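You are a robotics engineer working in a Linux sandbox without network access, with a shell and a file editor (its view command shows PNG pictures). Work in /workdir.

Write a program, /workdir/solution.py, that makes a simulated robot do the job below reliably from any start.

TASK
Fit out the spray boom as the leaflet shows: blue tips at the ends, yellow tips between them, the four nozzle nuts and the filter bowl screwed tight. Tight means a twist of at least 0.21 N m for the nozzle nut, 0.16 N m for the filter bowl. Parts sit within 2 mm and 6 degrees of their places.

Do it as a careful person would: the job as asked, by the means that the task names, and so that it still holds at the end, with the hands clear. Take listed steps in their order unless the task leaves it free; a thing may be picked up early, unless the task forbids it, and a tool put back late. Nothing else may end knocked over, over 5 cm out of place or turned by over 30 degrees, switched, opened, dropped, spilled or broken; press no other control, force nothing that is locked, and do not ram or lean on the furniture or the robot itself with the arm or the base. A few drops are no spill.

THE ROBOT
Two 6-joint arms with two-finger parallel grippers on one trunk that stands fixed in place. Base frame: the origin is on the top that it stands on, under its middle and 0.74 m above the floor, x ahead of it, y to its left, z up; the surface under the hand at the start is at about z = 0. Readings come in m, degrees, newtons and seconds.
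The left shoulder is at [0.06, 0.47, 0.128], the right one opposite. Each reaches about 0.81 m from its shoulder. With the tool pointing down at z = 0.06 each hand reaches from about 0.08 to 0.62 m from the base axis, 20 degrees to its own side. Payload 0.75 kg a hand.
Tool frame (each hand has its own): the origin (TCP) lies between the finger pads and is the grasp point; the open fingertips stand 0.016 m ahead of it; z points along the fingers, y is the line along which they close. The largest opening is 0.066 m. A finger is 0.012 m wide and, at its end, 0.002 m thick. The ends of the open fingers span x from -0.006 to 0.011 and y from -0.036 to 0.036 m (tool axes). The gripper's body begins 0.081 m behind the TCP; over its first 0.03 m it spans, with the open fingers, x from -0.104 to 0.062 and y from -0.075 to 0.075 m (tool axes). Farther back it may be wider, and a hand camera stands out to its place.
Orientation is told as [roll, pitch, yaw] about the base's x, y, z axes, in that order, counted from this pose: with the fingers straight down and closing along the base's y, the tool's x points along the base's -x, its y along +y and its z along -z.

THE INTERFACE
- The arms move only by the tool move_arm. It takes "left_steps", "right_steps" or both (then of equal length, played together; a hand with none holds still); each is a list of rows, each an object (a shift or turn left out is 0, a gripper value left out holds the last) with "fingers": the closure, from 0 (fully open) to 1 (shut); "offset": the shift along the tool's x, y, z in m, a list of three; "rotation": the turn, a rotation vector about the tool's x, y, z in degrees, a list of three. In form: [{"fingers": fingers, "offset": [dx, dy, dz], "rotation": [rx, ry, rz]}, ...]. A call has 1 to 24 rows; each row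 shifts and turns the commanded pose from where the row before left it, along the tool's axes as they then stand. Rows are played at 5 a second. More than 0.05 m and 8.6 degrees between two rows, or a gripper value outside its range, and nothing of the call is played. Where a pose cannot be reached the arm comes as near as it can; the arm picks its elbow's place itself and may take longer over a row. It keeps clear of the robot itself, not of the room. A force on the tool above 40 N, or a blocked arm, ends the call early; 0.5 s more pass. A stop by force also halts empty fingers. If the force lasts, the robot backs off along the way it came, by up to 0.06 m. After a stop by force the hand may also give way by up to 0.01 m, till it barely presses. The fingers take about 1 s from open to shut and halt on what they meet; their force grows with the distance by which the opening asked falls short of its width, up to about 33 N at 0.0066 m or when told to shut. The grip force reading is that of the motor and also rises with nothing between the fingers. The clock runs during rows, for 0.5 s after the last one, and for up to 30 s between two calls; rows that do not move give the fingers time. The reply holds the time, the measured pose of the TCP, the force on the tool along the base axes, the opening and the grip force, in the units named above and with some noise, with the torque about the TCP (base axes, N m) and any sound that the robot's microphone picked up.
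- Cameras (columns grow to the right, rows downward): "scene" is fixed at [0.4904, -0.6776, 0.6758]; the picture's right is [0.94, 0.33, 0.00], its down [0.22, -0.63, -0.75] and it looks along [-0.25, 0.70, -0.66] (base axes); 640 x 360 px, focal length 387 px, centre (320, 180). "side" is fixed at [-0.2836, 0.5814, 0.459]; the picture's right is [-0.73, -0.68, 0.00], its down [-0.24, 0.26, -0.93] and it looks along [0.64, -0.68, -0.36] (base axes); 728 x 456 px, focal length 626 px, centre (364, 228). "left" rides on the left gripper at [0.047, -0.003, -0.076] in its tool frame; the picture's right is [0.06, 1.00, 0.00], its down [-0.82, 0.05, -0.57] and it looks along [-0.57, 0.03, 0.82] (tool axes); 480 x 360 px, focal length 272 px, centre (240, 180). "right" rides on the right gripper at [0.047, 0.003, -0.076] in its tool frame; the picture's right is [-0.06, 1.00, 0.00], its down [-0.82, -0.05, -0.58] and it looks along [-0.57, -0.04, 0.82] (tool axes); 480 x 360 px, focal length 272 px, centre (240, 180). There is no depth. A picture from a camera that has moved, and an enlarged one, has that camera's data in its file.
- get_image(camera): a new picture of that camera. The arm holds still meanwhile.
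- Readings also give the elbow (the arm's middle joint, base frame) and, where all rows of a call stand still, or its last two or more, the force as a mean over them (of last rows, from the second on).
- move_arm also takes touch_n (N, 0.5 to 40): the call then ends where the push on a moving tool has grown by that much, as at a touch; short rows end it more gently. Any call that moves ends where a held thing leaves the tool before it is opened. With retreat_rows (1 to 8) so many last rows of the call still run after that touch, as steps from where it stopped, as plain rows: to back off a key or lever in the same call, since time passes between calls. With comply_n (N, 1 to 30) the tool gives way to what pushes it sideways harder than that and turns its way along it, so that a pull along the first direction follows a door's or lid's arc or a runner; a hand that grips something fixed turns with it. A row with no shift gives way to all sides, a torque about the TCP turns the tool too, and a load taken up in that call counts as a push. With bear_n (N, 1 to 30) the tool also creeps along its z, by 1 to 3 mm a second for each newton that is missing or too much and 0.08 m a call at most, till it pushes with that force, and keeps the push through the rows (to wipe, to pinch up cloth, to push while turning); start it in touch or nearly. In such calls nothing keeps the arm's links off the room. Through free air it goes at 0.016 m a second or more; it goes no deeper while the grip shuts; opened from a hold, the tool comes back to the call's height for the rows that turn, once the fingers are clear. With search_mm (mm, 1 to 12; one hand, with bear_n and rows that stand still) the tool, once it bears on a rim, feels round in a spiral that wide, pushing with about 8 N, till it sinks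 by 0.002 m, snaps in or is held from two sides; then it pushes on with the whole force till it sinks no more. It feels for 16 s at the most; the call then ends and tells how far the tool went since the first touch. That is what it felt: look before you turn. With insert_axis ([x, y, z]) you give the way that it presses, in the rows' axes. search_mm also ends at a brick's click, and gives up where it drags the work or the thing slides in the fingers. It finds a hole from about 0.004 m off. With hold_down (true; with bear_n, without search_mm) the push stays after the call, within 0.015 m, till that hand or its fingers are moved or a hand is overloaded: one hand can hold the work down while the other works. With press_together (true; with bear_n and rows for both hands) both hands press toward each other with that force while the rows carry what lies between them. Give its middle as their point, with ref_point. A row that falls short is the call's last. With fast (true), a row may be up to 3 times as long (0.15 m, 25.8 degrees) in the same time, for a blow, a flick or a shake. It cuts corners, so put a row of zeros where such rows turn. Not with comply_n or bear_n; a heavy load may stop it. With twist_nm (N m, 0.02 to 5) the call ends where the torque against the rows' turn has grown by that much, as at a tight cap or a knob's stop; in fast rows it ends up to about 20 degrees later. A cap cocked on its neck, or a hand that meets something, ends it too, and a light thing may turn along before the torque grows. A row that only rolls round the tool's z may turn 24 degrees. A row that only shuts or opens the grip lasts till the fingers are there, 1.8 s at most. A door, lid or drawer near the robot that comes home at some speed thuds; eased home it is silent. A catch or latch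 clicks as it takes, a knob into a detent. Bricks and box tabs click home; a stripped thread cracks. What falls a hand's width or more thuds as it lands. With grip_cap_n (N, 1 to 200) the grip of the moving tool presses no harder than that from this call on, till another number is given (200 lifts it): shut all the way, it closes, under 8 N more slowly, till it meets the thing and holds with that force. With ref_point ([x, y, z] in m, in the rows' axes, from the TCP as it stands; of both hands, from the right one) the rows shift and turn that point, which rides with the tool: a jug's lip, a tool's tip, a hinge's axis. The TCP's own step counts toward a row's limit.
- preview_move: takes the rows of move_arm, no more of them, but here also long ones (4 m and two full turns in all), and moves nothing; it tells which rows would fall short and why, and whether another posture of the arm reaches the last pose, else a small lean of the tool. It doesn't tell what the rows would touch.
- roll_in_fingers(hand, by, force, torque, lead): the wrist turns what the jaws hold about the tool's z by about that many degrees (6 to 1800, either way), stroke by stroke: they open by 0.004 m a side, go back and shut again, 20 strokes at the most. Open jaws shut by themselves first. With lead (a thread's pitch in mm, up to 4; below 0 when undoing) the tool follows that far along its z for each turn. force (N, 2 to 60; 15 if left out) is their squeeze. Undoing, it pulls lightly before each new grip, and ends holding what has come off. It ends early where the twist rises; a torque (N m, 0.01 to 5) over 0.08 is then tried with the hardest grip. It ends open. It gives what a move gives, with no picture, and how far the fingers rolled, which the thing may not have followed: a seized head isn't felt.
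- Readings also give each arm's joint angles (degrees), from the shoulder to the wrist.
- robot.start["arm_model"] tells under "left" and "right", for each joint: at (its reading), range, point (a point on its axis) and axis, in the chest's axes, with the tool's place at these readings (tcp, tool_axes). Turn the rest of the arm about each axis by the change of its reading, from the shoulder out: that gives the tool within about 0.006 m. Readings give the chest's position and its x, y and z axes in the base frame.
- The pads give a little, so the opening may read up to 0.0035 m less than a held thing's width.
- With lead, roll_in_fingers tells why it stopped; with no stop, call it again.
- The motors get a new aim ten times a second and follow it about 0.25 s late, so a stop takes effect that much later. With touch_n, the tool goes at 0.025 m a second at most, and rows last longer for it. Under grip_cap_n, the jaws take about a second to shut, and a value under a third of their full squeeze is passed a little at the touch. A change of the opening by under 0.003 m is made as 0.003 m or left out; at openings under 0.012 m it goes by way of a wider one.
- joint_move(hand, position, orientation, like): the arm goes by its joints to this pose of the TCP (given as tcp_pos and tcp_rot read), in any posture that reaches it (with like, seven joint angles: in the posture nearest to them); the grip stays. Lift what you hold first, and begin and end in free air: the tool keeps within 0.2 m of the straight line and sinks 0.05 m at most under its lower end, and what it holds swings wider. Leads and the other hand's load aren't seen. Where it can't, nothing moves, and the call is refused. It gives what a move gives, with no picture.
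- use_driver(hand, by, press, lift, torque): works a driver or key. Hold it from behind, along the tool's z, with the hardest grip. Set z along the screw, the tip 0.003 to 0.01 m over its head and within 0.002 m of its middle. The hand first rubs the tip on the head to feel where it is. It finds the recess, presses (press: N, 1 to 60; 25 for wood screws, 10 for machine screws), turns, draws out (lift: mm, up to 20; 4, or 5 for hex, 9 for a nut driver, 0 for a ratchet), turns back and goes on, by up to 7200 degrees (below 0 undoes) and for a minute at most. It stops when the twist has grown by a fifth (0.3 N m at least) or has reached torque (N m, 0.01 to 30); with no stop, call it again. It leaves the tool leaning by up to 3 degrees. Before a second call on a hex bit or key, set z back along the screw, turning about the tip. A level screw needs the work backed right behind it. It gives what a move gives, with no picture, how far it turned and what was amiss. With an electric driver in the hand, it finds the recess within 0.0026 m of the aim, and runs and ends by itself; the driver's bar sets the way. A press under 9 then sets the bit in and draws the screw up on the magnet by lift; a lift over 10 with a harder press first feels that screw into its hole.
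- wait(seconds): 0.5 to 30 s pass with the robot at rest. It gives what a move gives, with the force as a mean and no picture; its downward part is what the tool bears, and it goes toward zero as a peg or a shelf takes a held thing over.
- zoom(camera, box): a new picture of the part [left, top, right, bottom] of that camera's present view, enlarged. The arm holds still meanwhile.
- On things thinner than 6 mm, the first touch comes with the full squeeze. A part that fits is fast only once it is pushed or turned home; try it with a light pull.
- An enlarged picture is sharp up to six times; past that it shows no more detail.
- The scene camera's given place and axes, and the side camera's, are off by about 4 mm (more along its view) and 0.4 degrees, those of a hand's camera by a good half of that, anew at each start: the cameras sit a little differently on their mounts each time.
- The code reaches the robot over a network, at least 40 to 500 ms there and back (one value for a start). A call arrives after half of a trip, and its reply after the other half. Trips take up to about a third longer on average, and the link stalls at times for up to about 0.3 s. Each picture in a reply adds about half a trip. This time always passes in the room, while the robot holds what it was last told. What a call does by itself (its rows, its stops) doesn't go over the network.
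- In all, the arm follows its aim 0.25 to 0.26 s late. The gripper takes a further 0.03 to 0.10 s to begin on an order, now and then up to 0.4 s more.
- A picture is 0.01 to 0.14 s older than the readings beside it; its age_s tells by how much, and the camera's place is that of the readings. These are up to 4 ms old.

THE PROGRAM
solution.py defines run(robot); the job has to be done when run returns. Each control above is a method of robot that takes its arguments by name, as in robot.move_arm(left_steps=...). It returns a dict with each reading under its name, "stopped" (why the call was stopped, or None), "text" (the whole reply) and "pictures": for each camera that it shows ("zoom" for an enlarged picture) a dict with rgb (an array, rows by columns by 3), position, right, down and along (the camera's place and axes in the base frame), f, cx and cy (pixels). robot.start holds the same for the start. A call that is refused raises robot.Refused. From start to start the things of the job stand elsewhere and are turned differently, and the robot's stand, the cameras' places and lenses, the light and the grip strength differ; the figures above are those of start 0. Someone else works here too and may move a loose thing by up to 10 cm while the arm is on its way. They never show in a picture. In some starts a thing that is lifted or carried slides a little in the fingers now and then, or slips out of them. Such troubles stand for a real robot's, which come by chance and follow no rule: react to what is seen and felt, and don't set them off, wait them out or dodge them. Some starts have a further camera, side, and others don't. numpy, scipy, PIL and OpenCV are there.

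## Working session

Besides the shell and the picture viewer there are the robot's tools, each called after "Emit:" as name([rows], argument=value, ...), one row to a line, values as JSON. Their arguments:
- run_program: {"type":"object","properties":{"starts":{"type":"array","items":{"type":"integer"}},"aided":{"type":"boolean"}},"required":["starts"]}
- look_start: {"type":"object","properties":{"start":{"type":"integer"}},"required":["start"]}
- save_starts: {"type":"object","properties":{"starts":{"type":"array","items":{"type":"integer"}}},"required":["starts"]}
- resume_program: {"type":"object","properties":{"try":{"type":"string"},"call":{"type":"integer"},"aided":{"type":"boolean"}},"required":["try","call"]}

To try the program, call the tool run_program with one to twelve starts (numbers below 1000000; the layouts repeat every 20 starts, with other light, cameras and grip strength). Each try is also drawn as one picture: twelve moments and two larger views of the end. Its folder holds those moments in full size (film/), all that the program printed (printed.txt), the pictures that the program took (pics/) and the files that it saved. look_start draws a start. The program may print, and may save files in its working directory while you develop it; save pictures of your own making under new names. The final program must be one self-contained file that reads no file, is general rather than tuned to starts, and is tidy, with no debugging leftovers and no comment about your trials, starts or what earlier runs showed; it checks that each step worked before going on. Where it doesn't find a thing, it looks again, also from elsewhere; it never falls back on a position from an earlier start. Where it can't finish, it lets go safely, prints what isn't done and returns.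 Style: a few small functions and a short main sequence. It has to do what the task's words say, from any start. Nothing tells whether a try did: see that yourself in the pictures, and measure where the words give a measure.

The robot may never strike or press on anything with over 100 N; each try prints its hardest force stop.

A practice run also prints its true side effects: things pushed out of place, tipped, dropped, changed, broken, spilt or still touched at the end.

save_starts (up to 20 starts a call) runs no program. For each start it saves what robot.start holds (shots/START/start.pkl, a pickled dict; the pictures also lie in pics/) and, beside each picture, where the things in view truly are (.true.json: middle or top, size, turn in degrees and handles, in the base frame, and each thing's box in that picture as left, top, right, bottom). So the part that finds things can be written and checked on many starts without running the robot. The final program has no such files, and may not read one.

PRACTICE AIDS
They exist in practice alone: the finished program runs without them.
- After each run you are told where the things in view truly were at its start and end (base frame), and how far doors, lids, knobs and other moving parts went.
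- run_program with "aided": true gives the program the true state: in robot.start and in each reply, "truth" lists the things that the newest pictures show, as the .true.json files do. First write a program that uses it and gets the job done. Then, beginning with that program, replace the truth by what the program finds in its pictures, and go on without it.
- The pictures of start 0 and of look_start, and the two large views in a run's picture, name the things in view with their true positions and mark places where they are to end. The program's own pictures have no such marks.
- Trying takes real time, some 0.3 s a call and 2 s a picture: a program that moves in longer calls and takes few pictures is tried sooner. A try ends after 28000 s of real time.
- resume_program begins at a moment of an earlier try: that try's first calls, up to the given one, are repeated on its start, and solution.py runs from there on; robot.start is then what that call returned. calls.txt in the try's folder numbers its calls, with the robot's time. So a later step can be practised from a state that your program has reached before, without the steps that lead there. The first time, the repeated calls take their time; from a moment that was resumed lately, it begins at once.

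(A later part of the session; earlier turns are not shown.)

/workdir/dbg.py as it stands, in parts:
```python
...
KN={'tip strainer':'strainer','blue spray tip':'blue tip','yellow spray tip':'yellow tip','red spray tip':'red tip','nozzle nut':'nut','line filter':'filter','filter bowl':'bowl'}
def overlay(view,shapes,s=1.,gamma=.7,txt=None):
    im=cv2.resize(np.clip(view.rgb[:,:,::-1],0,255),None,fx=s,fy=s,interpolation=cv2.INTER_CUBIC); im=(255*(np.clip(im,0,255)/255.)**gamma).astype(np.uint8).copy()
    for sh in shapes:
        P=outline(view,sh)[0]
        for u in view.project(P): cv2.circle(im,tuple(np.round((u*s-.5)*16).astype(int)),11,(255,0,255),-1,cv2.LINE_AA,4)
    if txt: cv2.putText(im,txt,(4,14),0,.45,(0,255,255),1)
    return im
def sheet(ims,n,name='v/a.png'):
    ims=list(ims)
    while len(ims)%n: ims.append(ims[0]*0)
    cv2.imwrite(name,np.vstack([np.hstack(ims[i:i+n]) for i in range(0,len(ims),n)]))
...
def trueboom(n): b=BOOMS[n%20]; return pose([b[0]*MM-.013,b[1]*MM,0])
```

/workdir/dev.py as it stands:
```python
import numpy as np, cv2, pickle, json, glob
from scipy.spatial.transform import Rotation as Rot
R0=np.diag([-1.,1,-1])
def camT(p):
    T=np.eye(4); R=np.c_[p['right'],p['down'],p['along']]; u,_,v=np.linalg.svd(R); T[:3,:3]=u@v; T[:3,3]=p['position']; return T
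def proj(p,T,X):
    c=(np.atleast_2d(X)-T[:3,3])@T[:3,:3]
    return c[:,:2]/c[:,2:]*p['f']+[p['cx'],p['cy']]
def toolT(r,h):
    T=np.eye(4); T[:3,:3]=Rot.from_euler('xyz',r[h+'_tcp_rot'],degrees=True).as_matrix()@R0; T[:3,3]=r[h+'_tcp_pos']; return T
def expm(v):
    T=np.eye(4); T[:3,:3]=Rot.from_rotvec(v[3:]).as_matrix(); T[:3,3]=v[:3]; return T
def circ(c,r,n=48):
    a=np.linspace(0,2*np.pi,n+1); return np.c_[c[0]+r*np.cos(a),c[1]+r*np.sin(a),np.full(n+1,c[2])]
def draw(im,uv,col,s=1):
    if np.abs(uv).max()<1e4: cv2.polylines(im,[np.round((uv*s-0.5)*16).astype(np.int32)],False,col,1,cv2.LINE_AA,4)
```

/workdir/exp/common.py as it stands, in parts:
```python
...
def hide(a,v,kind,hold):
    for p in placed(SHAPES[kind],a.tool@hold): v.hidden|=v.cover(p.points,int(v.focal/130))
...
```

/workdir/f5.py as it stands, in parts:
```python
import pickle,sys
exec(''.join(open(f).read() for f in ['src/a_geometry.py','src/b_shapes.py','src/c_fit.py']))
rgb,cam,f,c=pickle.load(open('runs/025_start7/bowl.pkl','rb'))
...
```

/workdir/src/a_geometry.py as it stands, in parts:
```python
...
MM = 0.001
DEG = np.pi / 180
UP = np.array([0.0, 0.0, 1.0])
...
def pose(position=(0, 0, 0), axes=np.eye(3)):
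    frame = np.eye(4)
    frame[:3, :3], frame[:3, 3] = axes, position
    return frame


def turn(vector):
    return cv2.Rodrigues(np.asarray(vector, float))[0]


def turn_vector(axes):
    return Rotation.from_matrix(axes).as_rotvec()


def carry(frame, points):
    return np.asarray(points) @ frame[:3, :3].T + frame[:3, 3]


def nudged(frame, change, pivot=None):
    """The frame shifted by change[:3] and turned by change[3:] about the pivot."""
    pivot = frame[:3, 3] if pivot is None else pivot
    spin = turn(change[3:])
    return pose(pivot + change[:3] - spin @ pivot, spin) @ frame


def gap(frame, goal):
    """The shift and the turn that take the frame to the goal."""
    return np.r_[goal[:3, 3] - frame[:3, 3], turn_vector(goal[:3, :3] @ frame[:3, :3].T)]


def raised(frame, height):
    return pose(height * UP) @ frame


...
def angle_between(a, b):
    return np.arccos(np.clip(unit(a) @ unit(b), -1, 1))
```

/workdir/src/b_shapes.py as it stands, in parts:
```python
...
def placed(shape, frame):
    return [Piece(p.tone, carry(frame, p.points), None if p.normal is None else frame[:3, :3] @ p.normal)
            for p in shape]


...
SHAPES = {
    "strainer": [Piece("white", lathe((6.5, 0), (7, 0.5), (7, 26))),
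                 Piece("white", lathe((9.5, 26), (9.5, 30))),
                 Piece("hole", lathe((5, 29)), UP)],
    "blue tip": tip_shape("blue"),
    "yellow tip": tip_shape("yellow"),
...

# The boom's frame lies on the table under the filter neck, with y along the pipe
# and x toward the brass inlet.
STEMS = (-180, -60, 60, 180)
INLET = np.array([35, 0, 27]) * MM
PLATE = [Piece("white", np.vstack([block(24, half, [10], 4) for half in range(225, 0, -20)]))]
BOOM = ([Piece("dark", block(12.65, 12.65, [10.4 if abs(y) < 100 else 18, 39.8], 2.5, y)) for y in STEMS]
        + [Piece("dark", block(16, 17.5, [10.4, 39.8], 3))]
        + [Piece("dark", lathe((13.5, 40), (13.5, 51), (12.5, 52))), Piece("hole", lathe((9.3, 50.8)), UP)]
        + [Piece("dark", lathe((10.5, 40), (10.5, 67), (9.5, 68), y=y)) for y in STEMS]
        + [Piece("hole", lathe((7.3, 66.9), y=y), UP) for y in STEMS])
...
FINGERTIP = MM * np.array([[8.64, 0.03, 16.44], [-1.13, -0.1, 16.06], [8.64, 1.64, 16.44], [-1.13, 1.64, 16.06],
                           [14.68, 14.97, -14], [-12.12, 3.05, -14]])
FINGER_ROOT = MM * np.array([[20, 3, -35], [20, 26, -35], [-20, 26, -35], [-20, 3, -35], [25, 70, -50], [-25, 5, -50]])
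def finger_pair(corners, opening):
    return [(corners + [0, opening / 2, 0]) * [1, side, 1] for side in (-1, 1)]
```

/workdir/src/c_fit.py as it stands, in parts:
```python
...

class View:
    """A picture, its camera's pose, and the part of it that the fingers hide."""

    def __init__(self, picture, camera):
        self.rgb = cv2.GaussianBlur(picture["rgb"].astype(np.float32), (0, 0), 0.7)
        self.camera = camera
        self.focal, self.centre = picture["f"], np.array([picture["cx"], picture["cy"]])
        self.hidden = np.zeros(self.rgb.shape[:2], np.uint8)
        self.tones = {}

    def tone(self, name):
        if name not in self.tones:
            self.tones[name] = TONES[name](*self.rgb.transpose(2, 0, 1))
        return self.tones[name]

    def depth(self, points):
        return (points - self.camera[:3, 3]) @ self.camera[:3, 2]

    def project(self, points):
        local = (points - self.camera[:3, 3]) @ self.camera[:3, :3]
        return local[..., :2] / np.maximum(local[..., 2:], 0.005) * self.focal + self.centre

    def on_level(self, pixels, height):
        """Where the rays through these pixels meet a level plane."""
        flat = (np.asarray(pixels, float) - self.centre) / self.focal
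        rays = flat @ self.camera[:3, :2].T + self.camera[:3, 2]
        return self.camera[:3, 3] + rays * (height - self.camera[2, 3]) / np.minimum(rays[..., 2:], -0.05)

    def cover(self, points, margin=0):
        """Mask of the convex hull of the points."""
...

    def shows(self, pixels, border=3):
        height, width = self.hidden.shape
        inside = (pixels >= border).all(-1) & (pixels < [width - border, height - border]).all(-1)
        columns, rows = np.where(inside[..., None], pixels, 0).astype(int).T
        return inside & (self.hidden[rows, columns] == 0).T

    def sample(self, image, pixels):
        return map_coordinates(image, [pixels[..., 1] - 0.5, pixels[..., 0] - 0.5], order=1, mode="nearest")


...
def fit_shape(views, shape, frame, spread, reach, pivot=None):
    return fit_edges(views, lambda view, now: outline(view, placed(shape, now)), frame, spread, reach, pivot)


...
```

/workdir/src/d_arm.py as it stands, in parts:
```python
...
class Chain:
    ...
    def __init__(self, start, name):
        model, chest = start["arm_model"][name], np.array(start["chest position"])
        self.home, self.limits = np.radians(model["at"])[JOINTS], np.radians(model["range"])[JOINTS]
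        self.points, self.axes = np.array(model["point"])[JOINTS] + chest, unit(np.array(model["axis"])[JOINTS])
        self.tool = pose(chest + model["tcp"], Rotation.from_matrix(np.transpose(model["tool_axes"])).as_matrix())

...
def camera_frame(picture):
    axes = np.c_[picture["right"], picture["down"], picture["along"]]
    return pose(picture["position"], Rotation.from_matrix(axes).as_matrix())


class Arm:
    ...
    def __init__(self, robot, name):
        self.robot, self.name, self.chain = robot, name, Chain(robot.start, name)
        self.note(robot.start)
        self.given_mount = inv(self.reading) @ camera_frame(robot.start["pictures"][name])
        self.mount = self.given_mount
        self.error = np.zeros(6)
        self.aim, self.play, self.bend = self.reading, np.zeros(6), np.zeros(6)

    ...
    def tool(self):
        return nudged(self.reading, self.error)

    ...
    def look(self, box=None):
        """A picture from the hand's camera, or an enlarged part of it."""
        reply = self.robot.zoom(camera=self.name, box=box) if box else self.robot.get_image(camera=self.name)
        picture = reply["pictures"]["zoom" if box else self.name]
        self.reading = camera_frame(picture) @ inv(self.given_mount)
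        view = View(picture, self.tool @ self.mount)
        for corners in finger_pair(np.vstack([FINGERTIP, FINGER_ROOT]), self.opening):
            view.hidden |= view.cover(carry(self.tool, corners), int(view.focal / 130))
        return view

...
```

View /workdir/v/a.png

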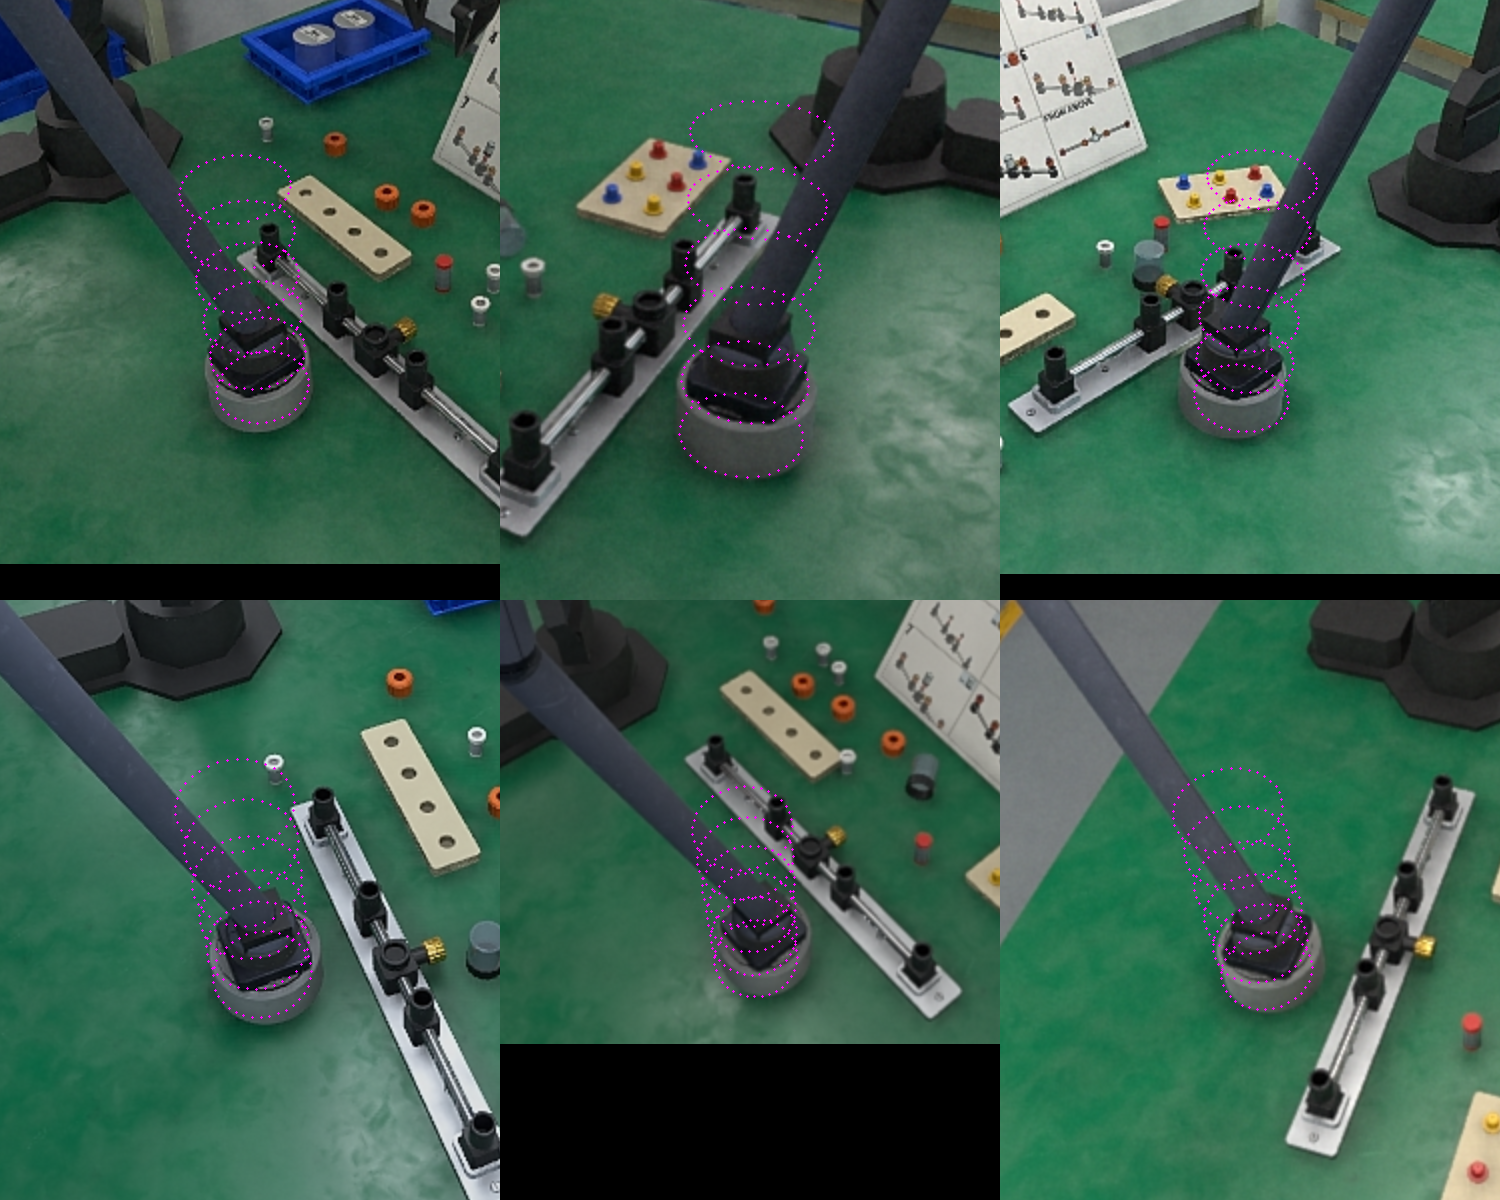

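```bash
cd /workdir && cat > f7.py <<'EOF'
from dbg import *
rows={}
for n in range(100,110):
    m,out,st=pickle.load(open(f'runs/026_start{n}/survey.pkl','rb'))
    for o in out:
        rgb=o['pic']['rgb']
        for t in o['truth']:
            k=KN.get(t['name'])
            if k and 'box' in t:
                l,tp,r,b=t['box']; cx,cy=(l+r)//2,(tp+b)//2
                if 20<cx<460 and 20<cy<340: rows.setdefault(k,{}).setdefault(n,[]).append(rgb[cy-20:cy+20,cx-20:cx+20])
import random
random.seed(1)
lines=[]
for k in rows:
    tiles=[]
    for n in range(100,110):
        c=rows[k].get(n,[]); random.shuffle(c)
        tiles+=(c+[np.zeros((40,40,3),np.uint8)]*2)[:2]
    lines.append(np.hstack(tiles))
im=np.vstack(lines)[:,:,::-1]; cv2.imwrite('v/a.png',cv2.resize(im,None,fx=2.4,fy=2.4,interpolation=cv2.INTER_CUBIC)); print(list(rows))
EOF
python3 f7.py
```

```text
Traceback (most recent call last):
  File "/workdir/f7.py", line 21, in <module>
    im=np.vstack(lines)[:,:,::-1]; cv2.imwrite('v/a.png',cv2.resize(im,None,fx=2.4,fy=2.4,interpolation=cv2.INTER_CUBIC)); print(list(rows))
       ~~~~~~~~~^^^^^^^
ValueError: need at least one array to concatenate
```

View /workdir/v/a.png

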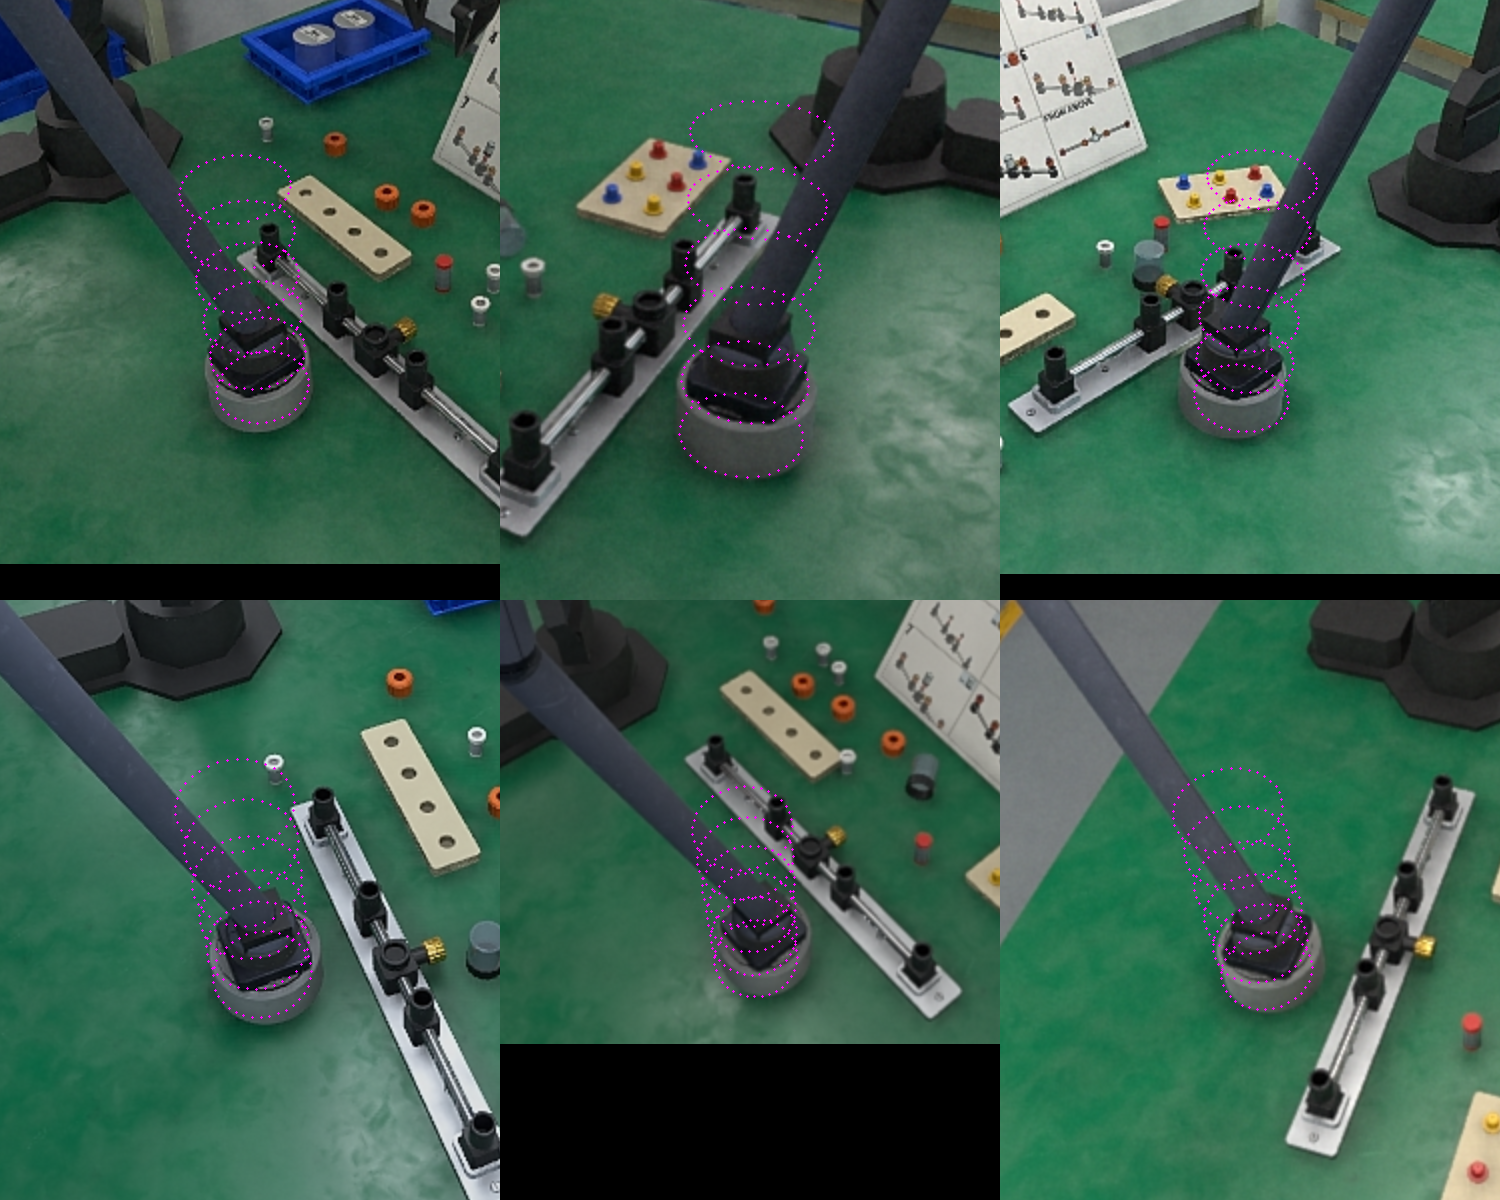

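```bash
cd /workdir && cat > f7.py <<'EOF'
from dbg import *
COLOURS = {
    "mat": lambda r, g, b: (g > 1.12 * r + 4) & (g > 1.07 * b + 2),
    "orange": lambda r, g, b: (r > 1.45 * g + 10) & (g > 1.3 * b),
    "red": lambda r, g, b: (r > 1.45 * g + 10) & (g < 1.3 * b),
    "yellow": lambda r, g, b: (g > 1.45 * b + 15) & (r > 0.95 * g) & (r < 1.45 * g + 10),
    "blue": lambda r, g, b: (b > 1.15 * g + 10) & (b > 1.3 * r + 10),
    "white": lambda r, g, b: (r > 150) & (r > 0.92 * g) & (b > 0.87 * r),
    "dark": lambda r, g, b: (g < 75) & (g < 1.3 * r + 5) & (r < 1.3 * g + 5) & (b < 1.3 * g + 10),
}
C={'mat':(0,70,0),'orange':(0,128,255),'red':(0,0,255),'yellow':(0,255,255),'blue':(255,60,0),'white':(255,255,255),'dark':(120,0,120)}
ims=[]
for n,idx in eval(sys.argv[1]):
    m,out,st=pickle.load(open(f'runs/026_start{n}/survey.pkl','rb'))
    o=out[idx]; v=View(o['pic'],np.eye(4)); im=np.full((360,480,3),90,np.uint8)
    for k,f in COLOURS.items(): im[f(*v.rgb.transpose(2,0,1))]=C[k]
    ims+=[o['pic']['rgb'][:,:,::-1],im]
sheet(ims,4)
EOF
python3 f7.py "[(101,6),(102,6),(104,6),(105,6),(106,2),(107,5),(108,6),(109,5)]"
```

```text
(no output)
```

View /workdir/v/a.png

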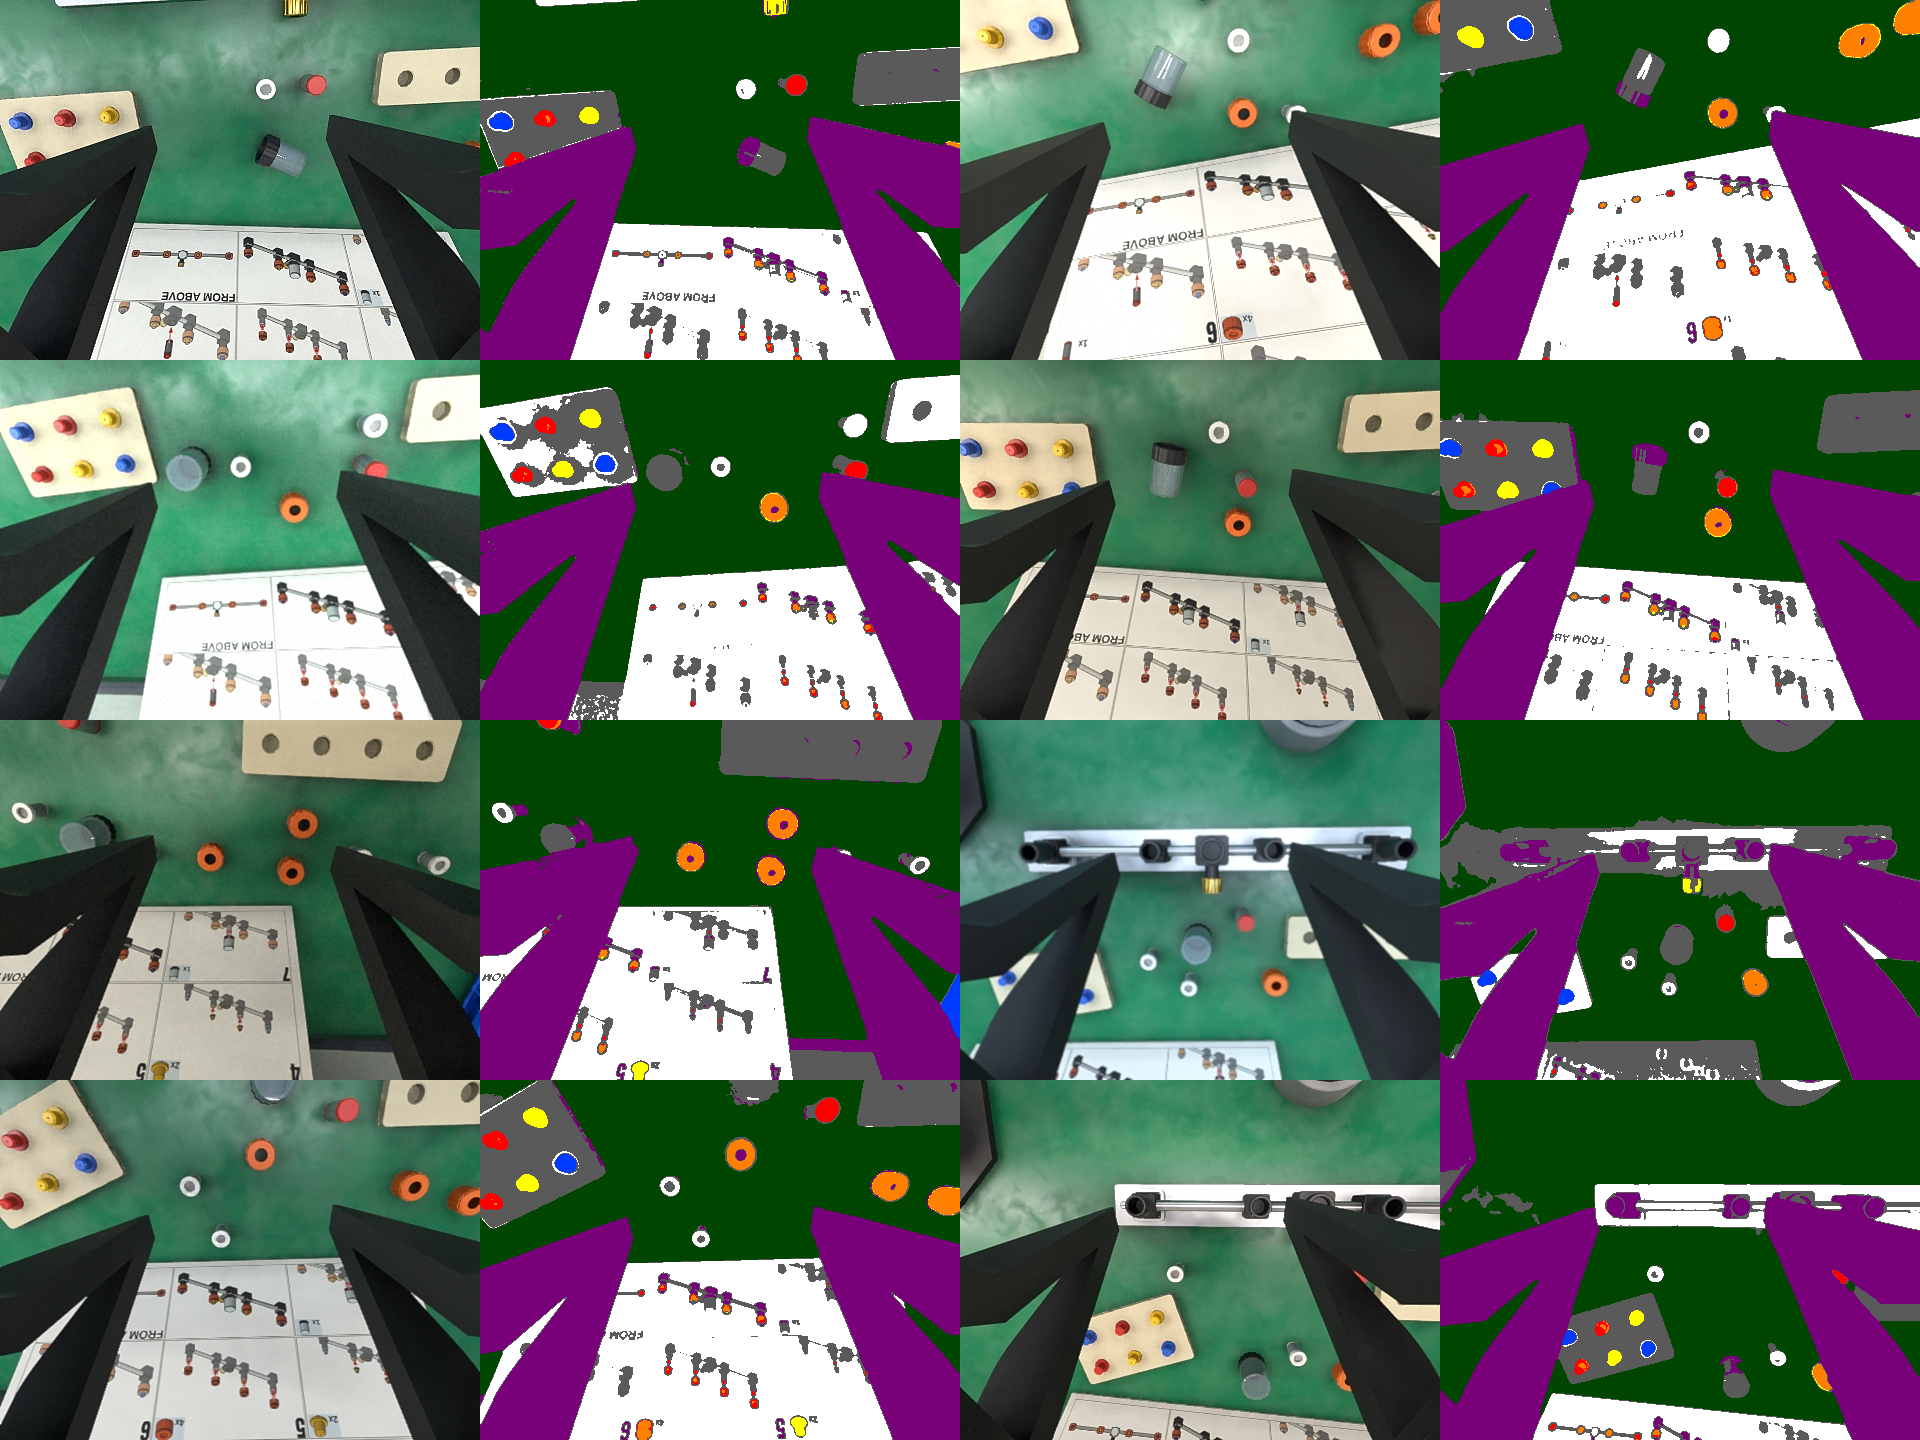

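```bash
cd /workdir && cat > f8.py <<'EOF'
from dbg import *
for n in range(100,110):
    m,out,st=pickle.load(open(f'runs/026_start{n}/survey.pkl','rb'))
    for h in (0,4):
        s=f'{n} {h} mat '
        for o in out[h:h+4]:
            c=cv2.GaussianBlur(o['pic']['rgb'].astype(np.float32),(0,0),1).reshape(-1,3); r,g,b=c.T
            k=(g>1.3*r)&(g>1.1*b)&(g>50); sat=(r/g)[k]; q=c[k][sat<np.percentile(sat,50)]
            s+=str((np.median(q,0)/np.median(q[:,1]))[[0,2]])+f'{np.median(q[:,1]):4.0f} '
        c=out[h+2]['pic']['rgb'][250:,150:330].reshape(-1,3).astype(float); w=c[c.min(1)>np.percentile(c.min(1),60)]; w=np.median(w,0)
        print(s,' paper',(w/w[1])[[0,2]],w[1])
EOF
python3 f8.py
```

```text
100 0 mat [0.38 0.72] 107 [0.37 0.71] 110 [0.38 0.71] 106 [0.38 0.71] 100   paper [1.01 0.98] 215.0
100 4 mat [0.39 0.71] 126 [0.39 0.72] 119 [0.46 0.74] 122 [0.39 0.71] 118   paper [1.   0.99] 221.0
101 0 mat [0.37 0.72] 110 [0.34 0.71] 103 [0.39 0.72] 109 [0.37 0.72] 112   paper [0.97 0.98] 218.0
101 4 mat [0.36 0.7 ] 113 [0.38 0.72] 120 [0.43 0.74] 122 [0.38 0.71] 119   paper [0.99 0.98] 238.0
102 0 mat [0.38 0.71] 114 [0.35 0.69] 119 [0.39 0.71] 109 [0.39 0.72] 107   paper [1.   0.98] 211.0
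102 4 mat [0.39 0.68] 135 [0.42 0.7 ] 139 [0.44 0.68] 135 [0.39 0.68] 128   paper [1. 1.] 255.0
103 0 mat [0.39 0.65] 110 [0.37 0.64] 104 [0.41 0.65]  91 [0.41 0.65]  94   paper [1.05 0.91] 205.0
103 4 mat [0.38 0.64] 132 [0.4  0.65] 133 [0.44 0.66] 136 [0.4  0.65] 132   paper [1.   0.92] 255.0
104 0 mat [0.39 0.69] 127 [0.38 0.69] 127 [0.42 0.7 ] 122 [0.4 0.7] 110   paper [1.   0.96] 247.0
104 4 mat [0.37 0.7 ] 157 [0.37 0.7 ] 157 [0.4  0.71] 157 [0.37 0.69] 150   paper [1. 1.] 255.0
105 0 mat [0.39 0.69] 115 [0.38 0.69] 117 [0.4  0.69] 114 [0.39 0.7 ] 111   paper [0.98 0.95] 215.0
105 4 mat [0.4  0.66] 110 [0.41 0.67] 110 [0.45 0.68] 110 [0.42 0.67] 111   paper [1.03 0.92] 223.0
106 0 mat [0.37 0.66] 100 [0.35 0.65] 101 [0.4  0.66]  86 [0.37 0.67]  88   paper [1.03 0.93] 192.0
106 4 mat [0.31 0.66]  77 [0.31 0.66]  70 [0.35 0.67]  65 [0.31 0.66]  69   paper [0.98 0.95] 127.0
107 0 mat [0.36 0.75] 103 [0.34 0.74] 103 [0.36 0.74] 110 [0.37 0.75] 104   paper [0.9 1. ] 143.0
107 4 mat [0.33 0.75] 123 [0.35 0.77] 135 [0.39 0.78] 131 [0.42 0.79] 148   paper [0.95 1.  ] 255.0
108 0 mat [0.37 0.7 ] 103 [0.36 0.7 ] 109 [0.4  0.71]  95 [0.38 0.71] 103   paper [1.   0.96] 196.0
108 4 mat [0.36 0.71] 115 [0.38 0.72] 108 [0.43 0.73] 109 [0.38 0.71] 112   paper [1.   0.99] 217.0
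109 0 mat [0.4  0.69] 132 [0.38 0.68] 120 [0.42 0.69] 102 [0.4  0.69] 123   paper [1.03 0.95] 194.0
109 4 mat [0.4  0.67] 129 [0.41 0.68] 127 [0.48 0.69] 124 [0.42 0.67] 125   paper [1.04 0.94] 209.0
```

```bash
cd /workdir && python3 - <<'EOF'
s=open('src/b_shapes.py').read()
s=s.replace('''# The boom's frame lies''','''# colour, eye: the colour that gives a part away, and the height on its axis at which it shows.
# pinch, width: the height at which the pads take it, and its width there.
# tilts: the angles between its axis and the vertical at which it can rest on the table.
# meets, enters, home: its foot's heights where it meets the boom, is guided by it, and is fitted.
# tight: the twist that it needs in N m, if it is screwed on.
Kind = namedtuple("Kind", "colour eye pinch width tilts meets enters home tight", defaults=[0])
KINDS = {
    "strainer": Kind("white", 29, 27, 19, (0, 85, 180), 68, 58, 43),
    "blue tip": Kind("blue", 9, 15, 12, (0, 108), 73, 70, 69),
    "yellow tip": Kind("yellow", 9, 15, 12, (0, 108), 73, 70, 69),
    "red tip": Kind("red", 9, 15, 12, (0,), 73, 70, 69),
    "nut": Kind("orange", 12, 11, 29, (0, 90, 180), 88, 65, 59, 0.21),
    "filter": Kind("red", 40, 34, 18, (0, 90), 52, 45, 44),
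    "bowl": Kind("glass", 38, 35, 33, (0, 92, 180), 86, 48, 41, 0.16),
}

# The boom's frame lies''')
open('src/b_shapes.py','w').write(s)
s=open('src/c_fit.py').read()
s=s.replace('''

class View:''','''COLOURS = {
    "mat": lambda r, g, b: (g > 1.12 * r + 4) & (g > 1.07 * b + 2),
    "orange": lambda r, g, b: (r > 1.45 * g + 10) & (g > 1.3 * b),
    "red": lambda r, g, b: (r > 1.45 * g + 10) & (g < 1.3 * b),
    "yellow": lambda r, g, b: (g > 1.45 * b + 15) & (r > 0.95 * g) & (r < 1.45 * g + 10),
    "blue": lambda r, g, b: (b > 1.15 * g + 10) & (b > 1.3 * r + 10),
    "white": lambda r, g, b: np.clip((np.minimum(r, b) - 120) / 70, 0, 1.5),
    "glass": lambda r, g, b: (b > 1.05 * r) & (b > 0.9 * g) & (b < 1.2 * g) & (g > 55) & (r < 170),
}


def white_balance(picture):
    """The gains that give the green mat its usual tint and brightness."""
    r, g, b = picture["rgb"].reshape(-1, 3).T.astype(float)
    mat = (g > 1.8 * r) & (g > 1.15 * b) & (g > 35)
    if mat.sum() < 1000:
        return np.ones(3)
    cast = np.median(b[mat] / g[mat]) / 0.72
    return np.array([cast ** 0.6, 1, 1 / cast]) * 120 / np.median(g[mat])


class View:''')
s=s.replace('''    def __init__(self, picture, camera):
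        self.rgb = cv2.GaussianBlur(picture["rgb"].astype(np.float32), (0, 0), 0.7)''','''    def __init__(self, picture, camera, gains):
        self.rgb = cv2.GaussianBlur((picture["rgb"] * gains).astype(np.float32), (0, 0), 0.7)''')
s=s.replace('''    def depth(self, points):''','''    def colour(self, name):
        return COLOURS[name](*self.rgb.transpose(2, 0, 1)) * (1 - self.hidden).astype(np.float32)

    def depth(self, points):''')
s=s.replace('''    def shows(self''','''    def hide(self, points):
        self.hidden |= self.cover(points, int(self.focal / 130))

    def shows(self''')
open('src/c_fit.py','w').write(s)
s=open('src/d_arm.py').read()
s=s.replace('''        self.mount = self.given_mount
''','''        self.mount, self.gains = self.given_mount, white_balance(robot.start["pictures"][name])
''').replace("View(picture, self.tool @ self.mount)","View(picture, self.tool @ self.mount, self.gains)").replace("view.hidden |= view.cover(carry(self.tool, corners), int(view.focal / 130))","view.hide(carry(self.tool, corners))")
open('src/d_arm.py','w').write(s)
EOF
cat > src/e_find.py <<'EOF'
# ---------------------------------------------------------------- finding things

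CELL = 3 * MM
TABLE = np.mgrid[-0.12:0.75:CELL, -0.66:0.66:CELL, 0:1].astype(np.float32)[..., 0].transpose(1, 2, 0)


@dataclass(eq=False)
class Part:
    kind: str
    frame: np.ndarray
    merit: float = 0

    @property
    def shape(self):
        return placed(SHAPES[self.kind], self.frame)

    @property
    def points(self):
        return np.vstack([piece.points for piece in self.shape])

    @property
    def middle(self):
        return carry(self.frame, UP * KINDS[self.kind].pinch * MM)

    @property
    def tilt(self):
        return angle_between(self.frame[:3, 2], UP) / DEG


def from_above(view, image, height):
    """An image of the view, laid out on the table's cells as if all of it were at that height."""
    return cv2.remap(image, view.project(TABLE + height * UP).astype(np.float32) - 0.5, None, cv2.INTER_LINEAR)


def blobs(view, colour, width, height):
    """The pixels at the middles of patches that have this colour and about this width."""
    flat, size = from_above(view, view.colour(colour), height), width / CELL
    strength = cv2.GaussianBlur(flat, (0, 0), 0.3 * size) - cv2.GaussianBlur(flat, (0, 0), 0.7 * size)
    peaks = (strength > 0.12) & (strength == cv2.dilate(strength, np.ones((int(size) + 1,) * 2, np.uint8)))
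    return view.project(TABLE[peaks] + height * UP)


def spot_boom(view):
    """Try the boom's outline round each patch that may be its brass inlet."""
    blocks = MM * np.array([[0, y, 40] for y in STEMS + (0,)])
    plate = MM * np.array([[x, y, 10] for x in (-17, 17) for y in (-150, -120, -90, 90, 120, 150)])
    guesses = []
    for pixel in blobs(view, "yellow", 20 * MM, INLET[2]):
        for heading in np.arange(0, 360, 3) * DEG:
            frame = pose(view.on_level(pixel, INLET[2]), turn(heading * UP)) @ pose(-INLET)
            pixels = view.project(carry(frame, np.vstack([blocks, plate])))
            light = (np.minimum(view.sample(view.tone("white"), pixels), 1.8) - 1.2) * view.shows(pixels)
            guesses.append((light[:5].sum() - light[5:].sum() / 2, frame))
    guesses.sort(key=lambda guess: guess[0])
    fits = [fit_shape([view], PLATE + BOOM, frame, [10 * MM] * 3 + [3 * DEG] * 3, 10 * MM) for _, frame in guesses[:8]]
    return max((fit for fit in fits if fit.score > 0.4 and fit.count > 100), key=lambda fit: fit.count, default=None)


def resting(kind, tilt, heading):
    """The frame of a part that rests on the table with its middle over the origin."""
    part = Part(kind, pose(axes=turn(heading * DEG * UP) @ turn([0, tilt * DEG, 0])))
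    return pose(-np.r_[part.middle[:2], part.points[:, 2].min()]) @ part.frame


def share_of_mat(view, part):
    """How much of the ring round a part shows the bare mat."""
    per_mm = view.focal / view.depth(part.middle) * MM
    ring = view.cover(part.points, int(10 * per_mm)) > view.cover(part.points, int(3 * per_mm)) + view.hidden
    return view.colour("mat")[ring].sum() / max(ring.sum(), 1)


def match_part(view, kind, pixel, tilt, heading, floor):
    """Fit a part in one of its resting poses to the patch at this pixel."""
    frame = raised(resting(kind, tilt, heading), floor)
    eye = carry(frame, UP * KINDS[kind].eye * MM)
    seen = view.on_level(pixel, eye[2])
    fit = fit_shape([view], SHAPES[kind], pose(seen - eye) @ frame, [5 * MM, 5 * MM, 0, 0, 0, 0.3 * (0 < tilt < 180)],
                    4 * MM, seen)
    part = Part(kind, fit.frame, fit.score * fit.count / (fit.count + 5))
    if not view.shows(view.project(part.points), 1).all():
        part.merit = 0
    return part


def spot_parts(view, kinds):
    """The parts of these kinds that a view shows in full."""
    parts = []
    for kind in kinds:
        sizes = KINDS[kind]
        for pixel in blobs(view, sizes.colour, max(sizes.width, 19) * MM, sizes.eye * MM):
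            tries = [match_part(view, kind, pixel, 0, 0, 0)]
            if share_of_mat(view, tries[0]) < 0.4:
                tries = [match_part(view, kind, pixel, 0, 0, 6 * MM)]
            elif tries[0].merit < 0.75:
                tries += [match_part(view, kind, pixel, tilt, heading, 0) for tilt in sizes.tilts[1:]
                          for heading in (range(0, 360, 30) if tilt < 180 else [0])]
            parts.append(max(tries, key=lambda part: part.merit + 0.1 * (part.tilt < 1)))
    return [part for part in parts if part.merit > 0.0]
EOF
cat > sv.py <<'EOF'
from dbg import *
def load(n,folder='026'):
    m,out,st=pickle.load(open(glob.glob(f'runs/0*_start{n}/survey.pkl')[-1],'rb'))
    views=[]
    for o in out:
        _,mount,given=m[o['hand']]; tool=camera_frame(o['pic'])@inv(given)
        g=white_balance([p for p in out if p['hand']==o['hand']][2]['pic'])
        v=View(o['pic'],tool@mount,g); v.tool=tool; v.mount=mount; v.hand=o['hand']
        for c in finger_pair(np.vstack([FINGERTIP,FINGER_ROOT]),o['opening']): v.hide(carry(tool,c))
        views.append(v)
    return views,st
def register(n):
    import os
    views,st=load(n); fn=f'v/reg{n}.pkl'
    if not os.path.exists(fn):
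        shape=placed(PLATE+BOOM,pose([-.002,0,0])@trueboom(n)); errs=[]
        for v in (views[1],views[5]):
            best=None
            for b in [np.r_[0,0,0,np.array([x,y,z])*DEG] for x in(-3,0,3) for y in(-3,0,3) for z in (-3,3)]:
                f=fit_shape([v],shape,nudged(np.eye(4),b,v.tool[:3,3]),[.004]*3+[.05]*3,.012,v.tool[:3,3])
                if best is None or f.count>best.count: best=f
            errs.append(gap(v.tool,inv(best.frame)@v.tool))
        pickle.dump(errs,open(fn,'wb'))
    errs=pickle.load(open(fn,'rb'))
    for v in views: v.camera=nudged(v.tool,errs[v.hand=='right'])@v.mount
    return views,st
if __name__=='__main__':
    ims=[]
    for n in range(100,110):
        views,st=load(n)
        for v in (views[1],views[5]):
            t=time.time(); f=spot_boom(v); t=time.time()-t
            print(n,v.hand,round(t,1),None if f is None else ((f.frame[:3,3]-trueboom(n)[:3,3])*1000,turn_vector(f.frame[:3,:3])/DEG,round(f.score,2),f.count))
            im=overlay(v,[placed(PLATE+BOOM,f.frame)] if f else []); im[v.hidden>0]//=2; im[v.hidden>0]+=np.uint8([60,0,0]); ims.append(im)
    sheet(ims[:12],4)
EOF
python3 sv.py
```

```text
100 left 0.0 None
100 right 0.3 (array([-3.38,  1.26,  0.21]), array([ 0.37, -0.11,  3.67]), np.float64(0.73), 166)
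101 left 0.0 None
101 right 0.3 (array([ 6.28,  3.82, -3.54]), array([ 0.35, -2.46, -0.42]), np.float64(0.81), 186)
102 left 0.3 (array([-13.76, -13.65,  11.71]), array([-3.19,  2.99,  1.15]), np.float64(0.58), 228)
102 right 0.3 (array([ 4.61, -8.02, -6.66]), array([ 0.18, -0.83,  5.6 ]), np.float64(0.7), 326)
103 left 0.0 None
103 right 0.3 (array([-9.78, -8.33, -0.23]), array([-0.44,  3.26, -2.56]), np.float64(0.71), 220)
104 left 0.0 None
104 right 0.3 (array([-21.  ,  12.37,   5.91]), array([ 2.58,  3.13, -0.51]), np.float64(0.74), 156)
105 left 0.0 None
105 right 0.3 (array([-8.05,  0.87,  2.87]), array([ 0.7 ,  1.31, -0.48]), np.float64(0.82), 180)
106 left 0.3 (array([-0.77,  8.33,  3.63]), array([-1.86,  2.17,  0.66]), np.float64(0.66), 145)
106 right 0.3 (array([ 2.48, -7.72, -1.03]), array([ 0.57, -0.37,  1.48]), np.float64(0.85), 178)
107 left 0.0 None
107 right 0.3 (array([-9.08,  6.47,  1.13]), array([ 0.66,  1.94, -2.49]), np.float64(0.62), 267)
108 left 0.0 None
108 right 0.3 (array([ -6.2 , -11.22,   0.2 ]), array([-0.56,  2.23, -1.42]), np.float64(0.71), 248)
109 left 0.0 None
109 right 0.3 None
```

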